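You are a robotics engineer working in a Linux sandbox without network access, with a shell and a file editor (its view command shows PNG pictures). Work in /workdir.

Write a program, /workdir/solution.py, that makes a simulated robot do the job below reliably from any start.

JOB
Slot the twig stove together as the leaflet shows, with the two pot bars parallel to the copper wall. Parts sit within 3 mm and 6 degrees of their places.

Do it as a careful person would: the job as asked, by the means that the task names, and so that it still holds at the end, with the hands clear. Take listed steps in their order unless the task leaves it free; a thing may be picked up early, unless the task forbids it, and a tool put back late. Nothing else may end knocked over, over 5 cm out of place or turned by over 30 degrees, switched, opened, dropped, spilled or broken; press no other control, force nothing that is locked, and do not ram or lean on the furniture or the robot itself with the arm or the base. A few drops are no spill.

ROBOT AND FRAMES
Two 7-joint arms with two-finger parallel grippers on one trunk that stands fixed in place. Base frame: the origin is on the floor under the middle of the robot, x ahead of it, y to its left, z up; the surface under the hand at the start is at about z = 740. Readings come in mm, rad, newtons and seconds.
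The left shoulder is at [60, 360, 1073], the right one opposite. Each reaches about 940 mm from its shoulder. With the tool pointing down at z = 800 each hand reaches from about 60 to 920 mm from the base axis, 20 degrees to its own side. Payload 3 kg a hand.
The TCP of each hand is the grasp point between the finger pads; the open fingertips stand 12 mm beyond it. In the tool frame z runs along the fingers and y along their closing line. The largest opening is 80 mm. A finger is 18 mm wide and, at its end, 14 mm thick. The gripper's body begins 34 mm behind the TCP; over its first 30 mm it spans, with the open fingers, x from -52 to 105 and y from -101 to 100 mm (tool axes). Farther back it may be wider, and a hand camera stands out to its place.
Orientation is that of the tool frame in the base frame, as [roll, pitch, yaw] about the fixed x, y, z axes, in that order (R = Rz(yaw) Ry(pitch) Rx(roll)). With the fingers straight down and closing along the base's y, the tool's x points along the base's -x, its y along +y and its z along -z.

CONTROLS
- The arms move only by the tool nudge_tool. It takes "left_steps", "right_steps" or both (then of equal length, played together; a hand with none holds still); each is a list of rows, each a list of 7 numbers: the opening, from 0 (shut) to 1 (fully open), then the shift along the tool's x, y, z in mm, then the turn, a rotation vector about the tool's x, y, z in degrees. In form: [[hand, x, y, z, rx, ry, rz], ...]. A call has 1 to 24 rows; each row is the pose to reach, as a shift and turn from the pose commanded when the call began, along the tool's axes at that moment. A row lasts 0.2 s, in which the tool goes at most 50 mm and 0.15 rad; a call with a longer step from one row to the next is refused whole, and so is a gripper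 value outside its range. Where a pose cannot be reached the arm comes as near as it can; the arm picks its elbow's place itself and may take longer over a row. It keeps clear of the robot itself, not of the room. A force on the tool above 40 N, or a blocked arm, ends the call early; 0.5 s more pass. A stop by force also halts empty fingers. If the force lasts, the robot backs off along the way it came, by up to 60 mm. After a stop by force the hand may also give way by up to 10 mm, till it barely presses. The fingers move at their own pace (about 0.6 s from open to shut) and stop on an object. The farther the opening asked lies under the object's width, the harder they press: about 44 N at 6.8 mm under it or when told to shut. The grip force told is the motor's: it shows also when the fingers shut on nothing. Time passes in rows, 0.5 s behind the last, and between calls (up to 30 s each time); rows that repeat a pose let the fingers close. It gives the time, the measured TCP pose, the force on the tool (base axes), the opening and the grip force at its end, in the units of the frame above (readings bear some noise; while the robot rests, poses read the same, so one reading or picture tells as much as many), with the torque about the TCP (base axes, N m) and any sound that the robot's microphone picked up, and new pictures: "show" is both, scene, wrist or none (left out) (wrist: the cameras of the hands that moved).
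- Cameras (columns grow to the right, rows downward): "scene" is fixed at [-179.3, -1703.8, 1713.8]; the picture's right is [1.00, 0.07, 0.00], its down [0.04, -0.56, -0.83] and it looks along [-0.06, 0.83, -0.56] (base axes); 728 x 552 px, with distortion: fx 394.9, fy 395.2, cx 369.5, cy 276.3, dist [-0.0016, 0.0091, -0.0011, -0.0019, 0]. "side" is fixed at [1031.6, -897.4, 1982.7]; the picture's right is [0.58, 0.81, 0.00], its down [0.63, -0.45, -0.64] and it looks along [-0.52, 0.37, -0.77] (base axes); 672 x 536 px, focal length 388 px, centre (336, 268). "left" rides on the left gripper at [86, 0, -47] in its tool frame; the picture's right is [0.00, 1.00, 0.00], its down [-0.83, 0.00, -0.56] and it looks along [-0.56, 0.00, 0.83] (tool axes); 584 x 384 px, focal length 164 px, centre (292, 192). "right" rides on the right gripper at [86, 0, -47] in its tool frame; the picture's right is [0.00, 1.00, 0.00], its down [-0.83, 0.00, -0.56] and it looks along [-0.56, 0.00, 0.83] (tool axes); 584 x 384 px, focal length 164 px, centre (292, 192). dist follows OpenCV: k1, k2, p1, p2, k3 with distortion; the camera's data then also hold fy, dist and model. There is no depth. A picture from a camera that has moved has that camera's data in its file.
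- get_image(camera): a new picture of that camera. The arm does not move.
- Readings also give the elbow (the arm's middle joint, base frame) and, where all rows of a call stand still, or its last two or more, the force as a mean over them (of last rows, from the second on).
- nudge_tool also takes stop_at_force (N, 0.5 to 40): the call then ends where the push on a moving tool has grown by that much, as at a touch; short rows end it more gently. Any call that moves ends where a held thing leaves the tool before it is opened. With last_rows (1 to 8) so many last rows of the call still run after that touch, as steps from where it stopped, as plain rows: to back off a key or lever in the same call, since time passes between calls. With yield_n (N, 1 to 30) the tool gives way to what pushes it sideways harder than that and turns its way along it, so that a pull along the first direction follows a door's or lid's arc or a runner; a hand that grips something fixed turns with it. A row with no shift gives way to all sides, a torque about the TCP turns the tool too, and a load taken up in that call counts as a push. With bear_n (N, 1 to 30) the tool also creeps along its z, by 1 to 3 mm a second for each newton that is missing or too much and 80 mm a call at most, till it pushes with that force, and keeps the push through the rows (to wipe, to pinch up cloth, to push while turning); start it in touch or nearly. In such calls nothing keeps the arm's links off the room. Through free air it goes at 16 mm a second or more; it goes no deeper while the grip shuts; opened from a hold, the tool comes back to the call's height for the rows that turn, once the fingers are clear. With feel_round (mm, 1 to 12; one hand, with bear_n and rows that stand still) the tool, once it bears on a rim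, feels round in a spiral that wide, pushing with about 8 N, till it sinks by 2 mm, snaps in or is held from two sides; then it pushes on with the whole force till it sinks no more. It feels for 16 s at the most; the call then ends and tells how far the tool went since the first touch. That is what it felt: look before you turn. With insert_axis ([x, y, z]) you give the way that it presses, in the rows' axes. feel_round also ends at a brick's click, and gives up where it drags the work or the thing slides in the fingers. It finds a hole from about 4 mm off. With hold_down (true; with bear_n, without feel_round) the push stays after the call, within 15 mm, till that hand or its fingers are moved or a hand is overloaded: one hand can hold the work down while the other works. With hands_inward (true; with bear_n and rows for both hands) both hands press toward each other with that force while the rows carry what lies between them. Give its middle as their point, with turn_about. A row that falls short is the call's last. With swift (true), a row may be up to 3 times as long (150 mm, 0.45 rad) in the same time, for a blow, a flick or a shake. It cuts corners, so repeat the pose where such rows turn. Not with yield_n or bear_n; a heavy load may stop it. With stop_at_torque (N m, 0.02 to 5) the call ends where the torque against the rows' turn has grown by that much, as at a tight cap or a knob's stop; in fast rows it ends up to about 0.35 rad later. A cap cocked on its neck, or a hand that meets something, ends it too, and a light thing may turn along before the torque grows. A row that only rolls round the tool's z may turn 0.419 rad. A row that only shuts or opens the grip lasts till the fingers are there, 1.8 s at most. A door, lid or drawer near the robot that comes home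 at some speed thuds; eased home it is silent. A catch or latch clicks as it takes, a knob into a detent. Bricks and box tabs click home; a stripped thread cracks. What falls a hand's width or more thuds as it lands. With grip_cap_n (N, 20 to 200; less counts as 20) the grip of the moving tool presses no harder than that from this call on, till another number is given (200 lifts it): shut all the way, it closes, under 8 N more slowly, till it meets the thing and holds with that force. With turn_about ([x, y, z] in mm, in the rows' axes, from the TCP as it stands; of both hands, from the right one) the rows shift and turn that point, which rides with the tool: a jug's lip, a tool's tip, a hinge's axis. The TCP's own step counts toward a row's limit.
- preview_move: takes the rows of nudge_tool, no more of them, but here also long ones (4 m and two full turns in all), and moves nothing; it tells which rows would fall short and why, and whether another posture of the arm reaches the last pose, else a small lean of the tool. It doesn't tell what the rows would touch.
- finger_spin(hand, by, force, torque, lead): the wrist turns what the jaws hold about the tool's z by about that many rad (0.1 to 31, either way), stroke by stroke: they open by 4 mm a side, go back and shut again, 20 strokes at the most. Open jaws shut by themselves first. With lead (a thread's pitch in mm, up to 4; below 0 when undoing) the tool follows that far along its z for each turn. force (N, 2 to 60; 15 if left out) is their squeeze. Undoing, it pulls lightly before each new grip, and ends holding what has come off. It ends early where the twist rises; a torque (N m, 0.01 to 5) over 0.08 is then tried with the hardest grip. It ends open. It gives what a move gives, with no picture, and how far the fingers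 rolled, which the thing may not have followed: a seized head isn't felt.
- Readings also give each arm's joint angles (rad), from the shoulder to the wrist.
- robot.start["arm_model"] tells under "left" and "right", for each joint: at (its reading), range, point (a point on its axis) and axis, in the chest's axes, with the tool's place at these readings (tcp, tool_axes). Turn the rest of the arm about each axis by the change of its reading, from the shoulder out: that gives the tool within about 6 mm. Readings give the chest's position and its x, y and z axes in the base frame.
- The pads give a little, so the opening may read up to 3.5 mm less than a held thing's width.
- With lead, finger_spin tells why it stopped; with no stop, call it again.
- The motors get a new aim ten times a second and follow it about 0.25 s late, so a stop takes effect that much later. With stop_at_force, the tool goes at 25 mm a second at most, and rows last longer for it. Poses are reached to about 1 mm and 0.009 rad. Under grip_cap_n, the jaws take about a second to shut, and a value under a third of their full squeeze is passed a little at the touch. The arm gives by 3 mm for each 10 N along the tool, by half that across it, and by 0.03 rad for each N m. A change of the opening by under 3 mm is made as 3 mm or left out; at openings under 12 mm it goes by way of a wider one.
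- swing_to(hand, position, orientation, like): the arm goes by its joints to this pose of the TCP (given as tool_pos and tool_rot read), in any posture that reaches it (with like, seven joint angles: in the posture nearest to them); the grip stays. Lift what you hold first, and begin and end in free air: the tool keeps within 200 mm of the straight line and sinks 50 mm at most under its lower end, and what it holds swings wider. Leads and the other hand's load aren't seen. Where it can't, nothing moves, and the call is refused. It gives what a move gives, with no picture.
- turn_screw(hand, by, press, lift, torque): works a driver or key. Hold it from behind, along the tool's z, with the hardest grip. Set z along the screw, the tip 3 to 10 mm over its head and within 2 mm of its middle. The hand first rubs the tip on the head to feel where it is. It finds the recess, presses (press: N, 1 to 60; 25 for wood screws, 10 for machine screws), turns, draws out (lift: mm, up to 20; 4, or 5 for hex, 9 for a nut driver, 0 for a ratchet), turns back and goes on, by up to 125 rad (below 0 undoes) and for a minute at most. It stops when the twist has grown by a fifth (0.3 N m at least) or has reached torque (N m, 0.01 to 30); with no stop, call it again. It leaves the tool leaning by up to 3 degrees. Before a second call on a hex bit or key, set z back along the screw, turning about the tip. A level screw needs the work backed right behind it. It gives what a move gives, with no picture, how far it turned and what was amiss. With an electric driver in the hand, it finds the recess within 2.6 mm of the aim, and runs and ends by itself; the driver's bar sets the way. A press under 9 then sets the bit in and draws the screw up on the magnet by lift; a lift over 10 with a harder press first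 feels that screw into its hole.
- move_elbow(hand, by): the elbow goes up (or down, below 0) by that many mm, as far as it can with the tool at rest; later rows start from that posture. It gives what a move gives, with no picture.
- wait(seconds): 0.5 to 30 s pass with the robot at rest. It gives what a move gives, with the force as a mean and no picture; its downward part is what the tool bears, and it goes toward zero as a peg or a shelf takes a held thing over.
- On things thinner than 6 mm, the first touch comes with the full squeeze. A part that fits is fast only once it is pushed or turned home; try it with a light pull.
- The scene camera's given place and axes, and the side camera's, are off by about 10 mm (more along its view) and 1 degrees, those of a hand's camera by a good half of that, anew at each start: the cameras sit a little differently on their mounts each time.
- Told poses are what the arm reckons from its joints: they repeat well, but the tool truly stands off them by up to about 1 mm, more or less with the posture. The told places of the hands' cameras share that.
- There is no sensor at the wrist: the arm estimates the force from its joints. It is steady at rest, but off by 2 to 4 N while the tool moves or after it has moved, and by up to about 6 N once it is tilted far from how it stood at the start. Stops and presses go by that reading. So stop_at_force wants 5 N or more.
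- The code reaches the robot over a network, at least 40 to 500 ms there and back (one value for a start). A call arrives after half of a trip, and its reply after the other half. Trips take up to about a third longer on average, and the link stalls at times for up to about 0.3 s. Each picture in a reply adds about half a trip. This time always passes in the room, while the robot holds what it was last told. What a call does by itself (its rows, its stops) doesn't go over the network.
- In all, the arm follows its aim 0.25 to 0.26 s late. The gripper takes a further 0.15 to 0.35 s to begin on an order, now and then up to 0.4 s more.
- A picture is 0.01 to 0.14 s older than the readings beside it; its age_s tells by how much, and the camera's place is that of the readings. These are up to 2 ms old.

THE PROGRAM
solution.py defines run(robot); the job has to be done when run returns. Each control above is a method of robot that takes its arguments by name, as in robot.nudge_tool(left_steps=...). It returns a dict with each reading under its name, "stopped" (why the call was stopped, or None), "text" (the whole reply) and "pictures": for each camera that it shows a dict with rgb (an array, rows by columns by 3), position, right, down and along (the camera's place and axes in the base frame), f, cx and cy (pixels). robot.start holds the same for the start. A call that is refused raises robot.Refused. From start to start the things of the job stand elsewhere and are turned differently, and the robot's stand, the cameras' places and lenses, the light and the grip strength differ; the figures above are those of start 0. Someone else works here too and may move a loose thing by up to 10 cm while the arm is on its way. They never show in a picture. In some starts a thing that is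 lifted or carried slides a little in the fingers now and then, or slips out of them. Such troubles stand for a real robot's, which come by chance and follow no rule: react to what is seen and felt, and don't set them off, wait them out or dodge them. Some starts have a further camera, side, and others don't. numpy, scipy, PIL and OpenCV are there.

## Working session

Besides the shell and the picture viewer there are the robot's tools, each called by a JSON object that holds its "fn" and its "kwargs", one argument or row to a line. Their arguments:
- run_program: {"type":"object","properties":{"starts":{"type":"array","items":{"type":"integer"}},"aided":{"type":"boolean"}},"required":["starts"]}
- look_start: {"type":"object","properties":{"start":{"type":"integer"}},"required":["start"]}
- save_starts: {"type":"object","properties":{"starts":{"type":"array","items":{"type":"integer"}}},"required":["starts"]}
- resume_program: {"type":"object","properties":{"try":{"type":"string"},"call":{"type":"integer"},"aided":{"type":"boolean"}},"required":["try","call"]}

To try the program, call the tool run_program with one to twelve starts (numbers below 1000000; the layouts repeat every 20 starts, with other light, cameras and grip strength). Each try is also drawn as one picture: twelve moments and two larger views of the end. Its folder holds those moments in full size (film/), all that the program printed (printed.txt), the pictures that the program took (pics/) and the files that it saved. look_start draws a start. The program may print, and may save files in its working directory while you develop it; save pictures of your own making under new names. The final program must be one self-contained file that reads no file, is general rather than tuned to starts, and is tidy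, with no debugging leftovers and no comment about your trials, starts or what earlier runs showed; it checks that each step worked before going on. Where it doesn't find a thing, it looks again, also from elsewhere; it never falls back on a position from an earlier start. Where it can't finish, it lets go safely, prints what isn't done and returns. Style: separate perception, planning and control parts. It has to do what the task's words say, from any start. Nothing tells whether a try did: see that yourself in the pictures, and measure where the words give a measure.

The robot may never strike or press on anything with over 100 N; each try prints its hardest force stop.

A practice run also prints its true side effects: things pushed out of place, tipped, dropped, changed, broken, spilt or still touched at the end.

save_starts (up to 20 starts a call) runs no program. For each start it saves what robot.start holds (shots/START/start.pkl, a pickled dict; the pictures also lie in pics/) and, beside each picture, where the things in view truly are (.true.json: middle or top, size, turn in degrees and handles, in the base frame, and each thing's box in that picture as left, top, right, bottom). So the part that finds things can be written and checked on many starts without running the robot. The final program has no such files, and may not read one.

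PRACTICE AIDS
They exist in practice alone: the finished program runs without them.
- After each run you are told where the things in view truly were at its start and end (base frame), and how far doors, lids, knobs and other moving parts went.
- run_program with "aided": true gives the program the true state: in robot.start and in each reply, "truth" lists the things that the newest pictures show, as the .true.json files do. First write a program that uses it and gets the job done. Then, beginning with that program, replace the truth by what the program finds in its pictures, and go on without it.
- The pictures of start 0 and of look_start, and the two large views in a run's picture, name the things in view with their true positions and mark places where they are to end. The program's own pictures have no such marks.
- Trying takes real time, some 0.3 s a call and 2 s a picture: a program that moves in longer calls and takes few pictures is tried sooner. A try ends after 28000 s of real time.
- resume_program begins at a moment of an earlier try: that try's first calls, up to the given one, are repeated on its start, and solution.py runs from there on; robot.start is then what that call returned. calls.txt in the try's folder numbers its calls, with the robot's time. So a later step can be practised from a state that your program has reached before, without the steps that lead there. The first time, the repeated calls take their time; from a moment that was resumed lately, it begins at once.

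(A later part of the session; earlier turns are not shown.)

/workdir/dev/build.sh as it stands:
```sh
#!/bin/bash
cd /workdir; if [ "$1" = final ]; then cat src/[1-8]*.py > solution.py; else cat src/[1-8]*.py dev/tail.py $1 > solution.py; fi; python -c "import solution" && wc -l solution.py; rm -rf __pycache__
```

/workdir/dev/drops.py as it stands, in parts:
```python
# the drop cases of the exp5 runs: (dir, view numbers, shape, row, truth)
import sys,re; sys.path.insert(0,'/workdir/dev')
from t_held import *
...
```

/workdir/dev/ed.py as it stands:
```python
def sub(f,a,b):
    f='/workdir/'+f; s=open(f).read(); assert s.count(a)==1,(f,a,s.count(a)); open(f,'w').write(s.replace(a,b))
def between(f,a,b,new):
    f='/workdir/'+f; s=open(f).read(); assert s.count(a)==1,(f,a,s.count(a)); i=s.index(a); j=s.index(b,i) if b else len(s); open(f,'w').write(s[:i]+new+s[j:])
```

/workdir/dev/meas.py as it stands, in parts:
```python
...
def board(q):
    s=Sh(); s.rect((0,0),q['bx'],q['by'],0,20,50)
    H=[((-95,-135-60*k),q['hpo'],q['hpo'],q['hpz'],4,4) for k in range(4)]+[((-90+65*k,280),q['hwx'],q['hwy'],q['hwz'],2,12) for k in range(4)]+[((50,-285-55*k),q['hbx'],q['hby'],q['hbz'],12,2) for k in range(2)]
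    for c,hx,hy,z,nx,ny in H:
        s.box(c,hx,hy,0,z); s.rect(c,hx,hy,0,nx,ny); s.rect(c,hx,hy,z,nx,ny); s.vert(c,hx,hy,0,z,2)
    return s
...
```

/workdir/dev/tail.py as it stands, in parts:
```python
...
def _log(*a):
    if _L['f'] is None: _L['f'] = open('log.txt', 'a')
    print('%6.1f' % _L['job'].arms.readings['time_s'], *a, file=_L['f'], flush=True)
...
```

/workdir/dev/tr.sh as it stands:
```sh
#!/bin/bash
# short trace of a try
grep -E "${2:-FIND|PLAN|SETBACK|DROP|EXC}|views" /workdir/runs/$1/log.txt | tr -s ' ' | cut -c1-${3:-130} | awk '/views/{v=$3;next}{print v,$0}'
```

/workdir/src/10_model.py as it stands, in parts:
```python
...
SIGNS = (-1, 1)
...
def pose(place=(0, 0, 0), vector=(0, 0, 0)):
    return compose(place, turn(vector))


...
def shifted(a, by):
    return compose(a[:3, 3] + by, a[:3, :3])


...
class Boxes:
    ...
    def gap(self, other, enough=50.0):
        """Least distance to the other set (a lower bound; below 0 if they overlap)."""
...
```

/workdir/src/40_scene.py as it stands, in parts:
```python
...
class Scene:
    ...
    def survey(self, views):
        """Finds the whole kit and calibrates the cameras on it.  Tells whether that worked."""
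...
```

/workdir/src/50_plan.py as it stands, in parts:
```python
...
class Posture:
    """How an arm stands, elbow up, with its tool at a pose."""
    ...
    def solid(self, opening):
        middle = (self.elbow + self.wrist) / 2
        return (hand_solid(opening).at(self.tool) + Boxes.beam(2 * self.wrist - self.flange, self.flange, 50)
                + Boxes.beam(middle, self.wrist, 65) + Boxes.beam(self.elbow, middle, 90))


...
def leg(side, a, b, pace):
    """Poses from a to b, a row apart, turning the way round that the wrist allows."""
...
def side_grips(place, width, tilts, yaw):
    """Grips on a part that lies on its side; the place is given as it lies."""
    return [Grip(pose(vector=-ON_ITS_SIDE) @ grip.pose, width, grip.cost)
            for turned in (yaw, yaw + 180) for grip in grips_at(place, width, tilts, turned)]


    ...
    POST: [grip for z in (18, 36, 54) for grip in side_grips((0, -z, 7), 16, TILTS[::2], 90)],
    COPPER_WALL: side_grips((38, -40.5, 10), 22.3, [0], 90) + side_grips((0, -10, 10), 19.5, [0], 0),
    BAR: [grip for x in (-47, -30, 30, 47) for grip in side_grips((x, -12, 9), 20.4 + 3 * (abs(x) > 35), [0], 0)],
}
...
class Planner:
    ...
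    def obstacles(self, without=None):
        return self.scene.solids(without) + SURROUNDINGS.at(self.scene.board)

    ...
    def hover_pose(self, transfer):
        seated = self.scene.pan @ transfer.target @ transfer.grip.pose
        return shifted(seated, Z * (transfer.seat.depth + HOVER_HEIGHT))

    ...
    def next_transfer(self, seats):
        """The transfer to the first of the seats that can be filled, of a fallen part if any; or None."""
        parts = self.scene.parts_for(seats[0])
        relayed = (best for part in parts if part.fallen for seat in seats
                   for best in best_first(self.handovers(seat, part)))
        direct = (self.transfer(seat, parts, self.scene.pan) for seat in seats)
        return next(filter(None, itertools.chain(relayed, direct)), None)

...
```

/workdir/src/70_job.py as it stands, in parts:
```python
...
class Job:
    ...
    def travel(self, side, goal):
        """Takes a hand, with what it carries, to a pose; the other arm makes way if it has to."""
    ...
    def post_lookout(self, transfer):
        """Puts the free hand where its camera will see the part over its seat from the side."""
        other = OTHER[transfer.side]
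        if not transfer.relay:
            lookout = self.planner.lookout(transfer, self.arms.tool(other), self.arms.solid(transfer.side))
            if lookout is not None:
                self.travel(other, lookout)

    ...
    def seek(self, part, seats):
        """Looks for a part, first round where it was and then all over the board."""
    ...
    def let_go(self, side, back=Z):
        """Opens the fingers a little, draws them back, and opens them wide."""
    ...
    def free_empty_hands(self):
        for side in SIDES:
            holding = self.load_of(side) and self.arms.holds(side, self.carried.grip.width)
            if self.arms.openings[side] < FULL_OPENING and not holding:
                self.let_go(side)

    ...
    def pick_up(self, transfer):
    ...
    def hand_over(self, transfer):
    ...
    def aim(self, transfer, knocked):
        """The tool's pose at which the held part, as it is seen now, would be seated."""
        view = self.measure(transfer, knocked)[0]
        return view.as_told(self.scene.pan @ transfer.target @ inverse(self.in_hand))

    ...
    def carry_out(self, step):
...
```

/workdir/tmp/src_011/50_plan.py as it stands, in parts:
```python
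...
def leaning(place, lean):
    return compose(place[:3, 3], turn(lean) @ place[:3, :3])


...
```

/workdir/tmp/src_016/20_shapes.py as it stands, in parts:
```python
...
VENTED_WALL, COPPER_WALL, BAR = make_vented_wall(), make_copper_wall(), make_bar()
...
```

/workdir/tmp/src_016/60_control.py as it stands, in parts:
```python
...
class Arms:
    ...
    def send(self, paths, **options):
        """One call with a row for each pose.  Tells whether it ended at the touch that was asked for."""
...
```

{"fn": "run_program", "kwargs": {
  "starts": [7,13],
  "aided": true
}}

```text
start 7: the program ran to its end; ended at 444 s after 237 calls; force stops 0; side effects: none; picture: runs/018_start7/film.png
truly, at the start (base frame, mm): black fire basket middle [524.0, -70.0, 765.0], turned -132.0 degrees; grooved corner post middle [584.0, -155.0, 805.0], turned -90.0 degrees; grooved corner post middle [584.0, -215.0, 805.0], turned -90.0 degrees; grooved corner post middle [584.0, -275.0, 805.0], turned -90.0 degrees; grooved corner post middle [584.0, -335.0, 805.0], turned -90.0 degrees; vented stove wall middle [590.0, 260.0, 790.0], turned -90.0 degrees; vented stove wall middle [655.0, 260.0, 790.0], turned -90.0 degrees; vented stove wall middle [720.0, 260.0, 790.0], turned -90.0 degrees; copper feed wall middle [784.0, 260.0, 790.0], turned -90.0 degrees; black top frame middle [729.0, -195.0, 758.0], turned -90.0 degrees; pot bar middle [729.0, -305.0, 761.0], turned 0.0 degrees; pot bar middle [729.0, -360.0, 761.0], turned 0.0 degrees; square ash pan middle [704.0, -20.0, 765.0], turned -90.0 degrees; twig stove board middle [679.0, -20.0, 751.0], turned -90.0 degrees
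truly, at the end (base frame, mm): black fire basket middle [704.0, -20.0, 778.0], turned 177.0 degrees; grooved corner post middle [758.0, -74.0, 817.0], turned -180.0 degrees; grooved corner post middle [650.0, -74.0, 817.0], turned -90.0 degrees; grooved corner post middle [650.0, 34.0, 817.0], turned -90.0 degrees; grooved corner post middle [758.0, 34.0, 817.0], turned -180.0 degrees; vented stove wall middle [758.0, -21.0, 822.0], turned -90.0 degrees; vented stove wall middle [705.0, -74.0, 822.0], turned 0.0 degrees; vented stove wall middle [704.0, 33.0, 822.0], turned 0.0 degrees; copper feed wall middle [675.0, 134.0, 750.0], turned -84.0 degrees; black top frame middle [729.0, -195.0, 758.0], turned -90.0 degrees; pot bar middle [729.0, -305.0, 761.0], turned 0.0 degrees; pot bar middle [729.0, -360.0, 761.0], turned 0.0 degrees
Setback: the vented wall is not seen in its place
Setback: no hand can bring a copper wall to its place
Setback: no hand can bring a copper wall to its place
Setback: no hand can bring a copper wall to its place
Setback: no hand can bring a copper wall to its place
failed a copper wall could not be put in
Giving up: a copper wall could not be put in
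Not done; not in place: copper wall, top frame, pot bar, pot bar

start 13: the program ran to its end; ended at 666 s after 307 calls; force stops 1, the hardest at 40 N; side effects: none; picture: runs/018_start13/film.png
truly, at the start (base frame, mm): black fire basket middle [678.0, 123.0, 766.0], turned 123.0 degrees; grooved corner post middle [534.0, -155.0, 805.0], turned -90.0 degrees; grooved corner post middle [534.0, -215.0, 805.0], turned -90.0 degrees; grooved corner post middle [534.0, -275.0, 805.0], turned -90.0 degrees; grooved corner post middle [534.0, -335.0, 805.0], turned -90.0 degrees; vented stove wall middle [540.0, 260.0, 790.0], turned -90.0 degrees; vented stove wall middle [605.0, 260.0, 790.0], turned -90.0 degrees; vented stove wall middle [670.0, 260.0, 790.0], turned -90.0 degrees; copper feed wall middle [734.0, 260.0, 790.0], turned -90.0 degrees; black top frame middle [679.0, -195.0, 758.0], turned -90.0 degrees; pot bar middle [679.0, -305.0, 761.0], turned 0.0 degrees; pot bar middle [679.0, -360.0, 761.0], turned 0.0 degrees; square ash pan middle [654.0, -20.0, 765.0], turned -90.0 degrees; twig stove board middle [629.0, -20.0, 751.0], turned -90.0 degrees
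truly, at the end (base frame, mm): black fire basket middle [654.0, -20.0, 778.0], turned 87.0 degrees; grooved corner post middle [708.0, -74.0, 817.0], turned 90.0 degrees; grooved corner post middle [708.0, 34.0, 817.0], turned -90.0 degrees; grooved corner post middle [600.0, -74.0, 817.0], turned -90.0 degrees; grooved corner post middle [600.0, 34.0, 817.0], turned -90.0 degrees; vented stove wall middle [654.0, 35.0, 822.0], turned 0.0 degrees; vented stove wall middle [655.0, -74.0, 822.0], turned 0.0 degrees; vented stove wall middle [708.0, -21.0, 822.0], turned -90.0 degrees; copper feed wall middle [550.0, 103.0, 750.0], turned -85.0 degrees; black top frame middle [679.0, -195.0, 758.0], turned -90.0 degrees; pot bar middle [679.0, -305.0, 761.0], turned 0.0 degrees; pot bar middle [679.0, -360.0, 761.0], turned 0.0 degrees
Setback: stopped in row 3 (left hand): the held thing left the tool; the commanded pose is now the measured one
Setback: stopped in row 2 (left hand): the held thing left the tool; the commanded pose is now the measured one
Setback: stopped in row 2 (left hand): the held thing left the tool; the commanded pose is now the measured one
Setback: stopped in row 1 (left hand): the force on the tool passed its limit at 40 N (the readings are from after the stop); the commanded pose is now the measured one
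failed a copper wall could not be put in
Giving up: a copper wall could not be put in
Not done; not in place: copper wall, top frame, pot bar, pot bar
```

```bash
cd /workdir && awk '/FIND corner/{f=1} f{print} /SEATED True corner/{exit}' runs/018_start13/log.txt | tr -s ' ' | cut -c1-170 | grep -v 'fit board' | head -50; echo; awk '/FIND copper/{f=1} f{print}' runs/018_start13/log.txt | tr -s ' ' | grep -v ' fit ' | grep -B6 SETBACK | cut -c1-130; dev/tr.sh 018_start7 | tail -22 | head -12
```

```text
 132.7 FIND corner post True [524.68 -31.36 757. 7.64 120.41 120.02]
 132.7 slow seek 9.0
 132.7 SEATED False corner post [-183.05 43.11 -3.99 -89.88 5.71 -10.91]
 132.7 SHORTFALL 0
 149.5 mv r 14 [527.7 -13.8 809.5] err [ 0.12 -0.2 0.48] 0.2 w 80.0 F [-0.4, -1.5, 2.5] j [ 1. 0.55 -0.34 2.11 0.29 0.49 -0.93] ey -180
 149.5 views 13
 149.5 fit corner post 0.81/129 [ 0.13 0.74 0.35 0.74 -0.1 -0.23]
 152.2 mv r 2 [528. -12.7 804.5] err [ 0.47 0.47 -0.19] 0.1 w 33.9 F [1.1, -0.1, 1.3] j [ 1.02 0.56 -0.35 2.1 0.28 0.49 -0.91] ey -176
 154.6 mv r 4 9.0 [527.1 -13.2 764.7] err [-0.43 -0.03 0.01] 0.1 w 33.9 F [1.7, -0.2, 3.4] j [ 0.98 0.65 -0.3 2.08 0.31 0.42 -0.93] ey -163
 156.3 mv r 3 [527.1 -13.2 765. ] err [0. 0. 0.3] 0.2 w 15.8 F [1.5, -0.3, 3.4] j [ 0.97 0.65 -0.3 2.08 0.31 0.42 -0.93] ey -163
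 157.8 mv r 2 20.0 [527.8 -13.8 782.5] err [ 0.7 -0.6 -0.5] 0.2 w 15.8 F [2.9, 0.6, -0.7] j [ 0.99 0.61 -0.32 2.09 0.29 0.45 -0.92] ey -170
 159.8 mv l 6 [ 520. 380.1 1020.4] err [0. 0.05 0.4 ] 0.3 w 80.0 F [-0.9, 0.3, -1.5] j [ 0.17 -0.2 -0.21 2.43 -0.06 0.91 0. ] ey 374
 164.2 mv r 18 [ 548.9 -7.6 1048.2] err [ 0.12 -0.56 0.12] 0.5 w 15.8 F [-0.7, -1.2, -1.8] j [ 0.63 0.1 -0.2 2.18 1.41 0.94 -2.11] ey -307
 169.8 mv l 24 [ 550.6 226.9 1134.4] err [1.1 0.76 0.51] 0.1 w 80.0 F [-1.1, 0.2, -2.1] j [ 0.45 -0.16 -0.17 2.09 -0.03 1.22 -1.84] ey 360
 173.9 mv l 17 [ 572.8 102.5 1225.2] err [-0.29 -0.46 0.6 ] 0.2 w 80.0 F [-1.0, -1.0, -0.4] j [ 0.52 0.03 -0.24 1.71 0.56 1.47 -2.98] ey 333
 176.3 mv l 8 [ 556.7 56.3 1143.4] err [ 0.1 0.12 -0.18] 0.2 w 80.0 F [-0.3, 0.2, 0.3] j [ 0.56 0.04 -0.18 1.89 0.59 1.24 -3.01] ey 322
 176.3 views 14
 176.3 fit corner post 0.87/127 [-0.04 -0.94 0.52 -0.19 -0.08 0.43]
 179.2 mv l 2 [ 555.9 54.5 1139.7] err [ 0.11 0.39 -0.13] 0.4 w 33.9 F [-0.5, 0.2, -1.3] j [ 0.56 0.04 -0.17 1.91 0.59 1.22 -2.99] ey 322
 181.6 mv l 5 9.0 [ 548.7 34.4 1105.7] err [-0.14 -0.01 -0.02] 0.4 w 33.9 F [-0.9, -0.5, -0.9] j [ 0.58 0.07 -0.15 1.95 0.61 1.14 -3. ] ey 313
 183.5 mv l 3 [ 548.9 34.6 1105.7] err [0.2 0.2 0. ] 0.5 w 16.1 F [-0.9, -0.6, -1.6] j [ 0.58 0.07 -0.15 1.96 0.62 1.15 -3. ] ey 314
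 185.3 mv r 3 [ 549. -7.6 1048.2] err [0. 0. 0.] 0.1 w 25.8 F [-0.2, -0.2, -0.3] j [ 0.63 0.1 -0.2 2.18 1.41 0.94 -2.11] ey -307
 186.8 mv r 4 [ 549.5 -46.7 1070.4] err [ 0.29 -0.09 -0.23] 0.1 w 25.8 F [0.6, -0.8, -0.2] j [ 0.59 0.03 -0.23 2.22 1.33 1. -2.08] ey -327
 188.2 mv r 3 [ 549.3 -63.9 1080.5] err [-0.3 0.14 0.13] 0.0 w 79.5 F [-1.3, 0.5, -0.2] j [ 0.57 -0.01 -0.25 2.23 1.3 1.03 -2.07] ey -335
 190.2 mv r 6 [ 549.7 -125. 1115.4] err [ 0.07 -0.42 0.01] 0.1 w 79.5 F [0.0, -0.9, -0.7] j [ 0.5 -0.1 -0.31 2.25 1.18 1.14 -2.02] ey -359
 195.1 mv r 19 [ 688.7 -247.1 923.7] err [-0.35 0.2 -0.72] 0.1 w 79.5 F [0.9, -1.3, 1.6] j [ 0.45 0.45 -0.34 1.89 0.55 0.84 -1.7 ] ey -296
 200.7 mv l 24 [672.5 -49.6 997.8] err [ 0.07 -0.09 -0.23] 0.2 w 15.9 F [1.0, 0.7, -0.8] j [ 0.98 0.64 -0.52 1.46 0.41 1. -0.34] ey 179
 204.2 mv l 12 [707.7 -73.7 891.8] err [-0.06 -0.16 0.81] 0.3 w 15.9 F [-0.3, 0.1, -0.7] j [ 0.95 0.93 -0.5 1.25 0.37 0.91 0.44] ey 142
 204.2 views 15
 204.2 fit corner post 0.84/97 [-0.24 -0.03 -0.01 0.09 -0.4 -0.05]
 204.2 INHAND corner post [ 0.79 -0.17 -0.05 -0.08 -0.21 0.07] w 15.9
 206.4 mv l 1 7.0 [708.9 -73.4 884.7] err [-0.17 0.42 -0.48] 0.3 w 15.9 F [-1.0, 0.0, -1.4] j [ 0.94 0.95 -0.5 1.25 0.38 0.9 0.45] ey 141
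 207.6 mv l 2 7.0 [709.4 -73.6 872.1] err [ 0.33 0.22 -0.08] 0.3 w 15.9 F [-1.5, 0.0, -1.2] j [ 0.94 0.97 -0.49 1.24 0.38 0.89 0.45] ey 140
 209.4 mv l 3 7.0 [709. -74.2 849.5] err [-0.07 -0.38 3.82] 0.1 w 15.9 F [-1.2, 1.9, 2.6] j [ 0.93 1. -0.47 1.24 0.39 0.85 0.44] ey 138
 210.8 mv l 3 [708.9 -74.6 849.8] err [-0.1 -0.4 0.3] 0.5 w 25.9 F [0.1, -0.2, -2.0] j [ 0.92 1. -0.47 1.24 0.39 0.85 0.44] ey 139
 212.6 mv l 5 [708.3 -75.2 895.4] err [-0.6 -0.6 0.6] 0.4 w 25.9 F [0.0, 0.0, -2.2] j [ 0.96 0.94 -0.52 1.24 0.39 0.92 0.43] ey 141
 214.4 mv l 3 [708.6 -74.7 915. ] err [ 0.3 0.5 -0.4] 0.0 w 80.0 F [0.0, 0.6, -1.6] j [ 0.96 0.91 -0.53 1.24 0.38 0.95 0.44] ey 144
 214.4 views 16
 214.4 fit corner post 0.73/69 [-0.01 -0.08 0.46 0.15 -0.39 -0.08]
 214.4 SEATED True corner post [ 0.2 -0.01 0.46 0.15 -0.38 0. ]

 502.4 views 40
 505.3 mv l 3 [550. 167.8 799.6] err [-0.28 0.47 -0.3 ] 0.5 w 40.0 F [-0.6, -0.4, -1.0] j [-0.04 0.47 0.37 2.27 -0.38 0.46 0.67] e
 507.6 mv l 4 9.0 [550.6 166.8 761.4] err [ 0.32 -0.53 1.5 ] 0.4 w 39.8 F [1.7, -1.6, 0.5] j [ 0.02 0.57 0.3 2.25 -0.44 0.38 0.73]
 509.4 mv l 3 [550.5 166.6 761.3] err [-0.1 -0.2 -0.1] 0.2 w 21.8 F [0.0, -1.2, 2.7] j [ 0.02 0.57 0.3 2.24 -0.44 0.38 0.73] ey 33
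 510.9 mv l 2 20.0 [550.1 166.7 778.6] err [-0.4 0.1 -0.7] 0.1 w 21.8 F [-0.6, -0.5, -3.8] j [ 0.01 0.52 0.32 2.26 -0.41 0.41 0.71
 512.9 mv r 6 [ 520.1 -419.9 1019.9] err [ 0.1 0.05 -0.1 ] 0.2 w 80.0 F [0.5, 0.5, 1.1] j [ 0.3 -0.21 -0.42 2.42 -0.1 0.91 -0.05] 
 514.2 SETBACK in send stopped in row 3 (left hand): the held thing left the tool; the commanded pose is now the measured one
--
 538.0 SEATED False copper wall [-126.12 -89.71 -31.09 -89.58 -1.85 1.14]
 551.4 mv l 16 [549.4 171.4 804.4] err [ 0.05 0.63 -0.27] 0.4 w 79.6 F [-0.7, -0.6, -2.3] j [-0.06 0.46 0.38 2.29 -0.38 0.45 0.68]
 551.4 views 44
 553.8 mv l 3 [550.5 145. 800.5] err [-0.08 -0.63 0.51] 0.2 w 40.6 F [0.3, -0.1, -2.0] j [-0. 0.49 0.38 2.25 -0.39 0.46 0.72] ey 3
 556.5 mv l 5 9.0 TOUCH [550.9 146.2 761.5] err [0.32 0.57 1.51] 0.2 w 40.6 F [-0.8, -0.3, 0.0] j [ 0.05 0.58 0.31 2.22 -0.45 0.39
 558.2 mv l 3 [551. 146.2 761.6] err [0.1 0. 0.1] 0.0 w 21.8 F [-0.5, 0.1, 0.1] j [ 0.05 0.58 0.31 2.22 -0.45 0.39 0.76] ey 323
 559.5 SETBACK in send stopped in row 2 (left hand): the held thing left the tool; the commanded pose is now the measured one
--
 586.5 SEATED False copper wall [-117.09 -90.23 -30.96 -89.62 -1.69 1.34]
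 597.4 mv l 16 [549.1 162. 805. ] err [ 0.16 0.38 -0.04] 0.2 w 79.8 F [0.1, -0.4, -2.2] j [-0.04 0.46 0.38 2.28 -0.39 0.45 0.7 ] e
 597.4 views 48
 599.8 mv l 3 [550.8 136.8 800. ] err [ 0.43 -0.17 -0.24] 0.2 w 40.8 F [1.1, 0.9, -1.9] j [ 0.01 0.5 0.38 2.23 -0.39 0.47 0.73] ey
 602.2 mv l 4 9.0 [550.1 137.1 761.5] err [-0.27 0.13 1.26] 0.2 w 40.8 F [-0.1, 0.9, 1.9] j [ 0.07 0.59 0.31 2.21 -0.45 0.4 0.78] 
 603.9 mv l 3 [550.2 136.8 761.5] err [ 0.1 -0.3 0. ] 0.1 w 21.8 F [-0.1, -0.3, 1.8] j [ 0.07 0.59 0.31 2.21 -0.46 0.4 0.78] ey 31
 605.3 SETBACK in send stopped in row 2 (left hand): the held thing left the tool; the commanded pose is now the measured one
--
 636.1 slow seek 7.8
 636.1 SEATED False copper wall [-111.18 -91.58 -31.04 -89.64 -2.54 2.2 ]
 647.5 mv l 15 [545.8 157.5 804.9] err [-0.66 0.87 -0.03] 0.3 w 79.6 F [0.2, 0.3, -2.6] j [-0.02 0.46 0.38 2.29 -0.39 0.45 0.73] e
 647.5 views 52
 649.9 mv l 3 [548.4 132.1 800.6] err [ 0.31 -0.05 0.45] 0.4 w 40.6 F [0.2, -0.4, -1.1] j [ 0.02 0.5 0.38 2.23 -0.38 0.47 0.75] ey
 652.2 mv l 5 9.0 [547.9 131.1 761.3] err [-0.19 -1.05 1.15] 0.1 w 40.4 F [-2.4, 1.1, 4.2] j [ 0.07 0.59 0.31 2.2 -0.45 0.41 0.8 ]
 653.5 SETBACK in send stopped in row 1 (left hand): the force on the tool passed its limit at 40 N (the readings are from after t
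8  63.7 PLAN corner post ('right', 0, array([ 583.69, -155.2 , 748.54, -0.02, -0. , -0.03]), array([ 0., -0., 0.]))
9  86.4 DROP corner post 0 [573.04 -40.49 850.66]
12  108.0 FIND corner post True [ 589.92 -43.07 756.76 -16.7 117.73 -116.71]
16  176.9 PLAN corner post ('right', 20, array([ 583.61, -335.2 , 748.62, -0.02, 0.02, 89.97]), array([ 0., -0., 0.]))
19  209.1 PLAN corner post ('right', 0, array([ 583.66, -215.2 , 748.57, -0.02, -0. , -0.03]), array([ 0., -0., 0.]))
22  235.1 PLAN corner post ('right', 0, array([ 583.64, -275.2 , 748.6 , -0.02, -0. , -0.03]), array([ 0., -0., 0.]))
25  263.3 PLAN vented wall ('left', 20, array([588.88, 259.8 , 748.37, -0.02, -0.02, -90.03]), array([-0., -0., 0.]))
29  295.6 SETBACK in check the vented wall is not seen in its place
32  318.3 FIND vented wall True [758.91 -20.26 778.44 0.47 -0.39 -90.15]
32  318.3 PLAN vented wall ('left', 10, array([653.88, 259.77, 748.37, -0.02, -0.02, -90.03]), array([-0., -0., 0.]))
35  351.0 PLAN vented wall ('left', 0, array([718.88, 259.74, 748.38, -0.02, -0.02, -90.03]), array([-0., -0., 0.]))
38  383.2 PLAN copper wall ('left', 0, array([783.88, 259.71, 748.38, -0.02, -0.02, -90.03]), array([-0., -0., 0.]))
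```

```bash
cd /workdir && cat > /tmp/e.py <<'EOF'
import sys; sys.path.insert(0,'/workdir/dev')
from ed import *
f='src/50_plan.py'
between(f,'    COPPER_WALL: side_grips(','    BAR: [grip for x in (-47','')
sub(f,'side_grips((x, -12, 9),','side_grips((x, -11, 10),')
EOF
python /tmp/e.py; grep -B3 'SETBACK in check' runs/018_start7/log.txt | cut -c1-200; cat > dev/exp9.py <<'EOF'


def _assemble(job):
    job.survey()
    rng = np.random.default_rng(int(abs(job.arms.robot.start['left_tool_pos'][0] * 1000)))
    A, S, P = job.arms, job.scene, job.planner
    job.carry_out(job.steps[0])
    step = job.steps[5]
    job.pick_up(P.next_transfer(step))
    for i in range(3):
        t = job.carried
        while t:
            part = pose(S.board[:3, 3] + (rng.uniform(-90, 0), rng.uniform(100, 140), 14), Z * rng.uniform(0, 360))
            tool = leaning(part, rng.choice(SIGNS) * 18 * part[:3, 0]) @ t.grip.pose
            p = Posture(t.side, tool)
            if p.strain < 20 and p.solid(80).gap(P.obstacles(t.part)) > 5:
                job.travel(t.side, tool)
                A.openings[t.side] = 80.0
                A.send({t.side: [tool, tool, tool] + leg(t.side, tool, shifted(tool, 40 * Z), 15)})
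                job.let_go(t.side)
                _log('DROP', t.part.shape.name, 0, job.astray.pose[:3, 3]); break
        try:
            job.seek(job.astray, step); job.astray = None
            t = P.next_transfer(step)
            if not t.relay: print('no relay'); break
            job.pick_up(t)
            job.hand_over(t)
            job.post_lookout(job.carried)
            job.travel(job.carried.side, P.hover_pose(job.carried))
            job.aim(job.carried, False)
            print('handed over')
        except Setback as e:
            print('failed', e); job.free_empty_hands()
Job.assemble = _assemble
Job.clear_hands = lambda j: None
EOF
dev/build.sh dev/exp9.py
```

```text
 295.6     fit board 0.86/161  | stove 0.87/429 [ 0.01 -0.17 -0.   -0.06 -0.03 -0.03] tools 0.4/0.05 0.3/0.02
 295.6     fit vented wall 0.85/58 [-0.02  1.23 -2.58  0.75 -0.33 -0.34]
 295.6 SEATED False vented wall [-0.22  1.21 -2.58  0.75 -0.32 -0.31]
 295.6 SETBACK in check the vented wall is not seen in its place
1879 solution.py
```

{"fn": "run_program", "kwargs": {
  "starts": [7,13],
  "aided": true
}}

```text
start 7: the program ran to its end; ended at 150 s after 65 calls; force stops 0; side effects: none; picture: runs/019_start7/film.png
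truly, at the start (base frame, mm): black fire basket middle [524.0, -70.0, 765.0], turned -132.0 degrees; grooved corner post middle [584.0, -155.0, 805.0], turned -90.0 degrees; grooved corner post middle [584.0, -215.0, 805.0], turned -90.0 degrees; grooved corner post middle [584.0, -275.0, 805.0], turned -90.0 degrees; grooved corner post middle [584.0, -335.0, 805.0], turned -90.0 degrees; vented stove wall middle [590.0, 260.0, 790.0], turned -90.0 degrees; vented stove wall middle [655.0, 260.0, 790.0], turned -90.0 degrees; vented stove wall middle [720.0, 260.0, 790.0], turned -90.0 degrees; copper feed wall middle [784.0, 260.0, 790.0], turned -90.0 degrees; black top frame middle [729.0, -195.0, 758.0], turned -90.0 degrees; pot bar middle [729.0, -305.0, 761.0], turned 0.0 degrees; pot bar middle [729.0, -360.0, 761.0], turned 0.0 degrees; square ash pan middle [704.0, -20.0, 765.0], turned -90.0 degrees; twig stove board middle [679.0, -20.0, 751.0], turned -90.0 degrees
truly, at the end (base frame, mm): black fire basket middle [704.0, -20.0, 778.0], turned -173.0 degrees; grooved corner post middle [584.0, -155.0, 805.0], turned -90.0 degrees; grooved corner post middle [584.0, -215.0, 805.0], turned -90.0 degrees; grooved corner post middle [584.0, -275.0, 805.0], turned -90.0 degrees; grooved corner post middle [584.0, -335.0, 805.0], turned -90.0 degrees; vented stove wall middle [590.0, 260.0, 790.0], turned -90.0 degrees; vented stove wall middle [655.0, 260.0, 790.0], turned -90.0 degrees; vented stove wall middle [720.0, 260.0, 790.0], turned -90.0 degrees; copper feed wall middle [784.0, 260.0, 790.0], turned -90.0 degrees; black top frame middle [729.0, -195.0, 758.0], turned -90.0 degrees; pot bar middle [731.0, 148.0, 751.0], turned 71.0 degrees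; pot bar middle [729.0, -360.0, 761.0], turned 0.0 degrees; square ash pan middle [704.0, -20.0, 765.0], turned -90.0 degrees; twig stove board middle [679.0, -20.0, 751.0], turned -90.0 degrees; twig stove leaflet middle [981.0, -13.0, 873.0], turned -93.0 degrees
failed the pot bar is not seen where it was
no relay
Not done; not in place: corner post, corner post, corner post, corner post, vented wall, vented wall, vented wall, copper wall, top frame, pot bar, pot bar

start 13: the program ran to its end; ended at 344 s after 133 calls; force stops 0; side effects: none; picture: runs/019_start13/film.png
truly, at the start (base frame, mm): black fire basket middle [678.0, 123.0, 766.0], turned 123.0 degrees; grooved corner post middle [534.0, -155.0, 805.0], turned -90.0 degrees; grooved corner post middle [534.0, -215.0, 805.0], turned -90.0 degrees; grooved corner post middle [534.0, -275.0, 805.0], turned -90.0 degrees; grooved corner post middle [534.0, -335.0, 805.0], turned -90.0 degrees; vented stove wall middle [540.0, 260.0, 790.0], turned -90.0 degrees; vented stove wall middle [605.0, 260.0, 790.0], turned -90.0 degrees; vented stove wall middle [670.0, 260.0, 790.0], turned -90.0 degrees; copper feed wall middle [734.0, 260.0, 790.0], turned -90.0 degrees; black top frame middle [679.0, -195.0, 758.0], turned -90.0 degrees; pot bar middle [679.0, -305.0, 761.0], turned 0.0 degrees; pot bar middle [679.0, -360.0, 761.0], turned 0.0 degrees; square ash pan middle [654.0, -20.0, 765.0], turned -90.0 degrees; twig stove board middle [629.0, -20.0, 751.0], turned -90.0 degrees
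truly, at the end (base frame, mm): black fire basket middle [654.0, -20.0, 778.0], turned -169.0 degrees; grooved corner post middle [534.0, -155.0, 805.0], turned -90.0 degrees; grooved corner post middle [534.0, -215.0, 805.0], turned -90.0 degrees; grooved corner post middle [534.0, -275.0, 805.0], turned -90.0 degrees; grooved corner post middle [534.0, -335.0, 805.0], turned -90.0 degrees; vented stove wall middle [540.0, 260.0, 790.0], turned -90.0 degrees; vented stove wall middle [605.0, 260.0, 790.0], turned -90.0 degrees; vented stove wall middle [670.0, 260.0, 790.0], turned -90.0 degrees; copper feed wall middle [734.0, 260.0, 790.0], turned -90.0 degrees; black top frame middle [679.0, -195.0, 758.0], turned -90.0 degrees; pot bar middle [546.0, 80.0, 751.0], turned 163.0 degrees; pot bar middle [679.0, -360.0, 761.0], turned 0.0 degrees; square ash pan middle [654.0, -20.0, 765.0], turned -90.0 degrees; twig stove board middle [629.0, -20.0, 751.0], turned -90.0 degrees; twig stove leaflet middle [938.0, -24.0, 873.0], turned -98.0 degrees
handed over
handed over
no relay
Not done; not in place: corner post, corner post, corner post, corner post, vented wall, vented wall, vented wall, copper wall, top frame, pot bar, pot bar
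```

```bash
cd /workdir; ls; ls src dev; wc -l src/*.py; cat dev/build.sh
```

```text
dev
pics
runs
shots
solution.py
src
start0
tmp
dev:
base.py
build.sh
chk.py
drops.py
ed.py
elb.py
exp1.py
exp2.py
exp3.py
exp4.py
exp5.py
exp6.py
exp7.py
exp8.py
exp9.py
fit003.pkl
fit003b.pkl
ik.py
lib.py
meas.py
meas2.py
show.py
showf.py
showp.py
showt.py
stat.py
sum.py
t1.py
t_board.py
t_elbow.py
t_evid.py
t_find.py
t_find2.py
t_hand.py
t_held.py
t_lying.py
t_pin.py
t_plan.py
t_slide.py
t_survey.py
tail.py
tr.sh
tune.py
vis.py

src:
10_model.py
20_shapes.py
30_vision.py
40_scene.py
50_plan.py
60_control.py
70_job.py
  171 src/10_model.py
  307 src/20_shapes.py
  253 src/30_vision.py
  308 src/40_scene.py
  338 src/50_plan.py
   87 src/60_control.py
  319 src/70_job.py
 1783 total
#!/bin/bash
cd /workdir; if [ "$1" = final ]; then cat src/[1-8]*.py > solution.py; else cat src/[1-8]*.py dev/tail.py $1 > solution.py; fi; python -c "import solution" && wc -l solution.py; rm -rf __pycache__
```

```bash
cd /workdir; cat src/70_job.py
```

```text
# =============================================================================
# The job
# =============================================================================

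SPARE_TRIES = 8                        # for each of the leaflet's steps
TOUCH, PUSH, SNAG = 7.0, 13.0, 20.0    # newtons


class Job:
    def __init__(self, robot):
        self.arms = Arms(robot)
        self.scene = Scene()
        self.planner = Planner(self.scene)
        self.steps = leaflet_steps()
        self.seats = [seat for step in self.steps for seat in step]
        self.carried = None    # the transfer whose part is in the fingers
        self.in_hand = None    # that part's pose in the tool's frame
        self.astray = None     # a part that has to be seen again before the work goes on

    # ---- moving

    def load_of(self, side):
        return self.carried if self.carried and self.carried.side == side else None

    def move(self, side, path):
        if not self.load_of(side):
            self.arms.raise_elbow(side)
        self.arms.follow({side: path})

    def path_to(self, side, goal):
        return self.planner.route(side, self.arms.tool(side), goal, self.load_of(side))

    def withdraw(self, side, back=0):
        self.move(side, self.path_to(side, self.planner.rest_pose(side, back)))

    def travel(self, side, goal):
        """Takes a hand, with what it carries, to a pose; the other arm makes way if it has to."""
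        path, other = self.path_to(side, goal), OTHER[side]
        for back in (0, 120):
            if not passes(side, path, self.arms.solid(other)):
                self.withdraw(other, back)
        if not passes(side, path, self.arms.solid(other)):
            raise Setback("the arms are in each other's way")
        self.move(side, path)

    def post_lookout(self, transfer):
        """Puts the free hand where its camera will see the part over its seat from the side."""
        other = OTHER[transfer.side]
        if not transfer.relay:
            lookout = self.planner.lookout(transfer, self.arms.tool(other), self.arms.solid(transfer.side))
            if lookout is not None:
                self.travel(other, lookout)

    # ---- looking

    def take_views(self, sides=SIDES):
        hands = sum((hand_solid(self.arms.width(side)).at(self.arms.tool(side)) for side in SIDES), Boxes())
        return [View(self.arms.picture(side), self.arms.tool(side), self.arms.width(side), self.scene.mounts[side],
                     hands) for side in sides]

    def look(self, side):
        """A view from this hand and one from the other, their poses corrected by the board and the stove."""
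        if self.carried:
            self.carried.part.pose = self.arms.tool(self.carried.side) @ self.in_hand
        views = self.take_views((side, OTHER[side]))
        if not self.scene.take_bearings(views):
            self.scene.find_stove(self.look_round(self.scene.pan))
            raise Setback("the stove is not seen where it was")
        return views

    def look_round(self, place):
        """Views of a place on the board from several sides."""
        spot = self.scene.on_board(place)[:3, 3]
        side = min((side for side in SIDES if not self.load_of(side)),
                   key=lambda side: np.linalg.norm(SHOULDERS[side] - spot))
        self.withdraw(OTHER[side])
        views = []
        for stop in self.planner.round_tour(side, spot):
            self.travel(side, stop)
            views += self.take_views([side])
            self.scene.take_bearings(views[-1:])
        return views

    def survey(self):
        for lap in range(4):
            self.scene.mounts = Scene().mounts
            views = self.take_views()
            for view in views:
                spot_mount(view)
            self.scene.board = spot_board(views)
            for goals in zip(*(self.planner.survey_poses(side, lap) for side in SIDES)):
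                self.arms.follow({side: leg(side, self.arms.tool(side), goal, FREE_PACE)
                                  for side, goal in zip(SIDES, goals)})
                views += self.take_views()
            if self.scene.board is not None and self.scene.survey(views):
                return
        raise Setback("the kit was not found")

    def seek(self, part, seats):
        """Looks for a part, first round where it was and then all over the board."""
        views = self.look_round(part.pose)
        if not self.scene.find(views, part, seats, part.pose, NEARBY):
            for s in SIGNS:
                views += self.look_round(self.scene.board @ pose(s * 200 * Y))
            if not self.scene.find(views, part, seats, self.scene.board, WHOLE_BOARD):
                raise Setback(f"a {part.shape.name} is nowhere to be seen")

    # ---- gripping

    def take_hold(self, side, grip, tool, play, back=Z):
        self.arms.openings[side] = grip.opening(play)
        self.arms.step_to(side, shifted(tool, back * (LOOK_HEIGHT - 5)))
        if self.arms.feel_to(side, tool, TOUCH + 2) and distance(self.arms.tool(side), tool)[0] > 2.5:
            raise Setback("the fingers met something on their way down")
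        self.arms.set_opening(side, 0)
        if not self.arms.holds(side, grip.width):
            raise Setback("the fingers missed their grip")

    def grasp(self, transfer, view, back=Z):
        """Grips a part where the hand's view has just shown it."""
        side, part = transfer.side, transfer.part
        source = part.shape.nearest_alike(part.pose, transfer.source)
        if distance(source, transfer.source)[1] > 30:
            raise Setback(f"the {part.shape.name} lies another way round")
        transfer.source = source
        tool = view.as_told(transfer.grasp)
        self.take_hold(side, transfer.grip, tool, PICK_PLAY + np.linalg.norm(transfer.lean), back)
        along_pads = as_six(inverse(self.arms.tool(side)) @ tool) * (1, 0, 1, 0, 1, 0)
        self.carried, self.in_hand, self.astray = transfer, as_pose(along_pads) @ inverse(transfer.grip.pose), None

    def let_go(self, side, back=Z):
        """Opens the fingers a little, draws them back, and opens them wide."""
        if self.load_of(side):
            self.astray, self.carried = self.carried.part, None
            self.astray.pose = self.arms.tool(side) @ self.in_hand
        if self.arms.openings[side] == 0:
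            self.arms.set_opening(side, min(FULL_OPENING, max(13, self.arms.width(side) + 2 * RELEASE_PLAY)))
        self.arms.step_to(side, drawn_in(side, shifted(self.arms.tool(side), back * LOOK_HEIGHT)))
        self.arms.openings[side] = FULL_OPENING
        self.arms.step_to(side, drawn_in(side, shifted(self.arms.tool(side), back * 20)))

    def free_empty_hands(self):
        for side in SIDES:
            holding = self.load_of(side) and self.arms.holds(side, self.carried.grip.width)
            if self.arms.openings[side] < FULL_OPENING and not holding:
                self.let_go(side)

    # ---- one part

    def pick_up(self, transfer):
        side, part = transfer.side, transfer.part
        self.travel(side, self.planner.viewpoint(transfer))
        self.post_lookout(transfer)
        views = self.look(side)
        self.astray = part
        if not self.scene.confirm(views, part, STILL_THERE.get(part.shape, MISSING)):
            raise Setback(f"the {part.shape.name} is not seen where it was")
        self.grasp(transfer, views[0])
        if self.arms.feel_to(side, shifted(self.arms.tool(side), Z * 18), SNAG):
            self.let_go(side)
            raise Setback(f"the {part.shape.name} is caught")

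    def hand_over(self, transfer):
        giver, relay = transfer.side, transfer.relay
        back = -relay.grasp[:3, 2]
        self.withdraw(relay.side)
        self.travel(giver, relay.source @ transfer.grip.pose)
        self.move(relay.side, self.path_to(relay.side, shifted(relay.grasp, back * MEETING_APPROACH)))
        self.arms.step_to(relay.side, shifted(relay.grasp, back * LOOK_HEIGHT))
        self.grasp(relay, self.measure(transfer, True)[1], back)
        self.let_go(giver, -self.arms.tool(giver)[:3, 2])
        self.arms.step_to(giver, self.arms.tool(giver) @ pose(-Z * MEETING_APPROACH / 2))

    def measure(self, transfer, knocked):
        """Finds out how the part sits in the fingers.  Gives the views that showed it."""
        if not self.arms.holds(transfer.side, transfer.grip.width):
            raise Setback(f"the {transfer.part.shape.name} slipped out")
        views = self.look(transfer.side)
        tool = views[0].tool.pose
        transfer.part.pose = tool @ self.in_hand
        self.scene.measure_held(views, transfer.part, tool, knocked)
        self.in_hand = inverse(tool) @ transfer.part.pose
        return views

    def aim(self, transfer, knocked):
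        """The tool's pose at which the held part, as it is seen now, would be seated."""
        view = self.measure(transfer, knocked)[0]
        return view.as_told(self.scene.pan @ transfer.target @ inverse(self.in_hand))

    def line_up(self, transfer, knocked):
        """Brings the held part over its seat's mouth, measuring again after a large correction."""
        side = transfer.side
        for height in (16, 12, 8):
            seated = self.aim(transfer, knocked)
            goal = shifted(seated, Z * (transfer.seat.depth + height))
            miss = np.hypot(*((goal - self.arms.tool(side)) @ self.in_hand[:, 3])[:2])
            if miss > 12:
                self.travel(side, goal)
            else:
                self.arms.feel_to(side, goal, TOUCH)
            if miss < 2:
                break
        return seated

    def put_in(self, transfer):
        """Lowers the held part into its seat; where it catches, lifts it and tries a little to one side."""
        side, seat = transfer.side, transfer.seat
        self.travel(side, self.planner.hover_pose(transfer))
        for attempt, aside in enumerate((0, 0, 2, -2)):
            seated = self.line_up(transfer, attempt > 0)
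            seated = shifted(seated, aside * square_to(seated[:3, 0], Z))
            self.arms.feel_to(side, shifted(seated, Z * (seat.depth + 3)), TOUCH)
            for force in (TOUCH, PUSH):
                self.arms.feel_to(side, shifted(seated, -Z * force / 2), force)
                short = self.arms.tool(side)[2, 3] - seated[2, 3]
                if short > seat.depth - 1.5 or short < 1.5:
                    break
            if short < seat.guided or self.arms.tool(side)[2, 3] - self.aim(transfer, True)[2, 3] < seat.guided:
                return
            lift = max(8, seat.depth + HOVER_HEIGHT - short)
            self.arms.feel_to(side, shifted(self.arms.tool(side), Z * lift), SNAG)
        self.put_back(transfer)
        raise Setback(f"the {transfer.part.shape.name} does not go in")

    def put_back(self, transfer):
        """Sets the held part down where it came from."""
        tool = transfer.grasp @ inverse(self.in_hand @ transfer.grip.pose)
        self.travel(transfer.side, shifted(tool, Z * 25))
        self.arms.feel_to(transfer.side, shifted(tool, -Z * 3), TOUCH)
        self.let_go(transfer.side)

    def check(self, transfer, earlier):
        """Makes sure that the part sits in its seat, and that those in the earlier seats still do."""
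        part = transfer.part
        part.pose = self.scene.pan @ transfer.target
        views = self.look(transfer.side)
        if not (self.scene.confirm(views, part) and self.scene.count_if_seated(part, [transfer.seat])):
            raise Setback(f"the {part.shape.name} is not seen in its place")
        self.astray = self.scene.dislodged(views, earlier)

    # ---- the whole stove

    def draw_stove_nearer(self):
        """Slides the pan toward the robot if the hands could not reach its far side."""
        nearer = self.planner.shortfall(self.scene.open_among(self.seats))
        for side, grip, tool in self.planner.stove_grips(nearer)[:1] if nearer else ():
            on_pan = inverse(self.scene.pan) @ tool
            self.travel(side, shifted(tool, Z * LOOK_HEIGHT))
            self.take_hold(side, grip, self.look(side)[0].as_told(self.scene.pan @ on_pan), RELEASE_PLAY)
            start = self.arms.tool(side)
            self.arms.feel_to(side, shifted(start, -X * nearer), SNAG)
            self.scene.pan = self.scene.on_board(self.arms.tool(side) @ inverse(start) @ self.scene.pan)
            self.let_go(side)
            self.look(side)

    def advance(self, step):
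        """Fills one more seat of a step, going on from wherever a setback has left things."""
        seats = self.scene.open_among(step)
        self.free_empty_hands()
        if self.astray:
            self.seek(self.astray, seats)
            found, self.astray = self.astray, None
            if self.scene.count_if_seated(found, seats):
                return
        if self.carried:
            self.post_lookout(self.carried)
        else:
            if seats == step and step[0].shape is POST:
                self.draw_stove_nearer()
            transfer = self.planner.next_transfer(seats)
            if not transfer:
                raise Setback(f"no hand can bring a {step[0].shape.name} to its place")
            self.pick_up(transfer)
        if self.carried.relay:
            self.hand_over(self.carried)
            self.post_lookout(self.carried)
        transfer = self.carried
        self.put_in(transfer)
        self.let_go(transfer.side)
        self.check(transfer, [seat for seat in step if seat not in seats])

    def carry_out(self, step):
        for _ in range(len(step) + SPARE_TRIES):
            try:
                self.advance(step)
            except Setback as setback:
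                print(f"Setback: {setback}")
            if not self.scene.open_among(step):
                return
        raise Setback(f"a {step[0].shape.name} could not be put in")

    def assemble(self):
        self.survey()
        for step in self.steps:
            self.carry_out(step)
        self.scene.dislodged(self.look_round(self.scene.pan), self.seats)

    def clear_hands(self):
        with suppress(Setback):
            self.free_empty_hands()
            if self.carried:
                self.put_back(self.carried)
        for side in SIDES if self.scene.pan is not None else ():
            with suppress(Setback):
                if self.load_of(side):
                    self.arms.feel_to(side, shifted(self.arms.tool(side), -Z * 220), TOUCH)
                    self.let_go(side)
                self.withdraw(side)


def run(robot):
    job = Job(robot)
    try:
        job.assemble()
    except Setback as setback:
        print(f"Giving up: {setback}")
    job.clear_hands()
    missing = [seat.shape.name for seat in job.scene.open_among(job.seats)]
    print(f"Not done; not in place: {', '.join(missing)}" if missing else "The stove is assembled.")
```

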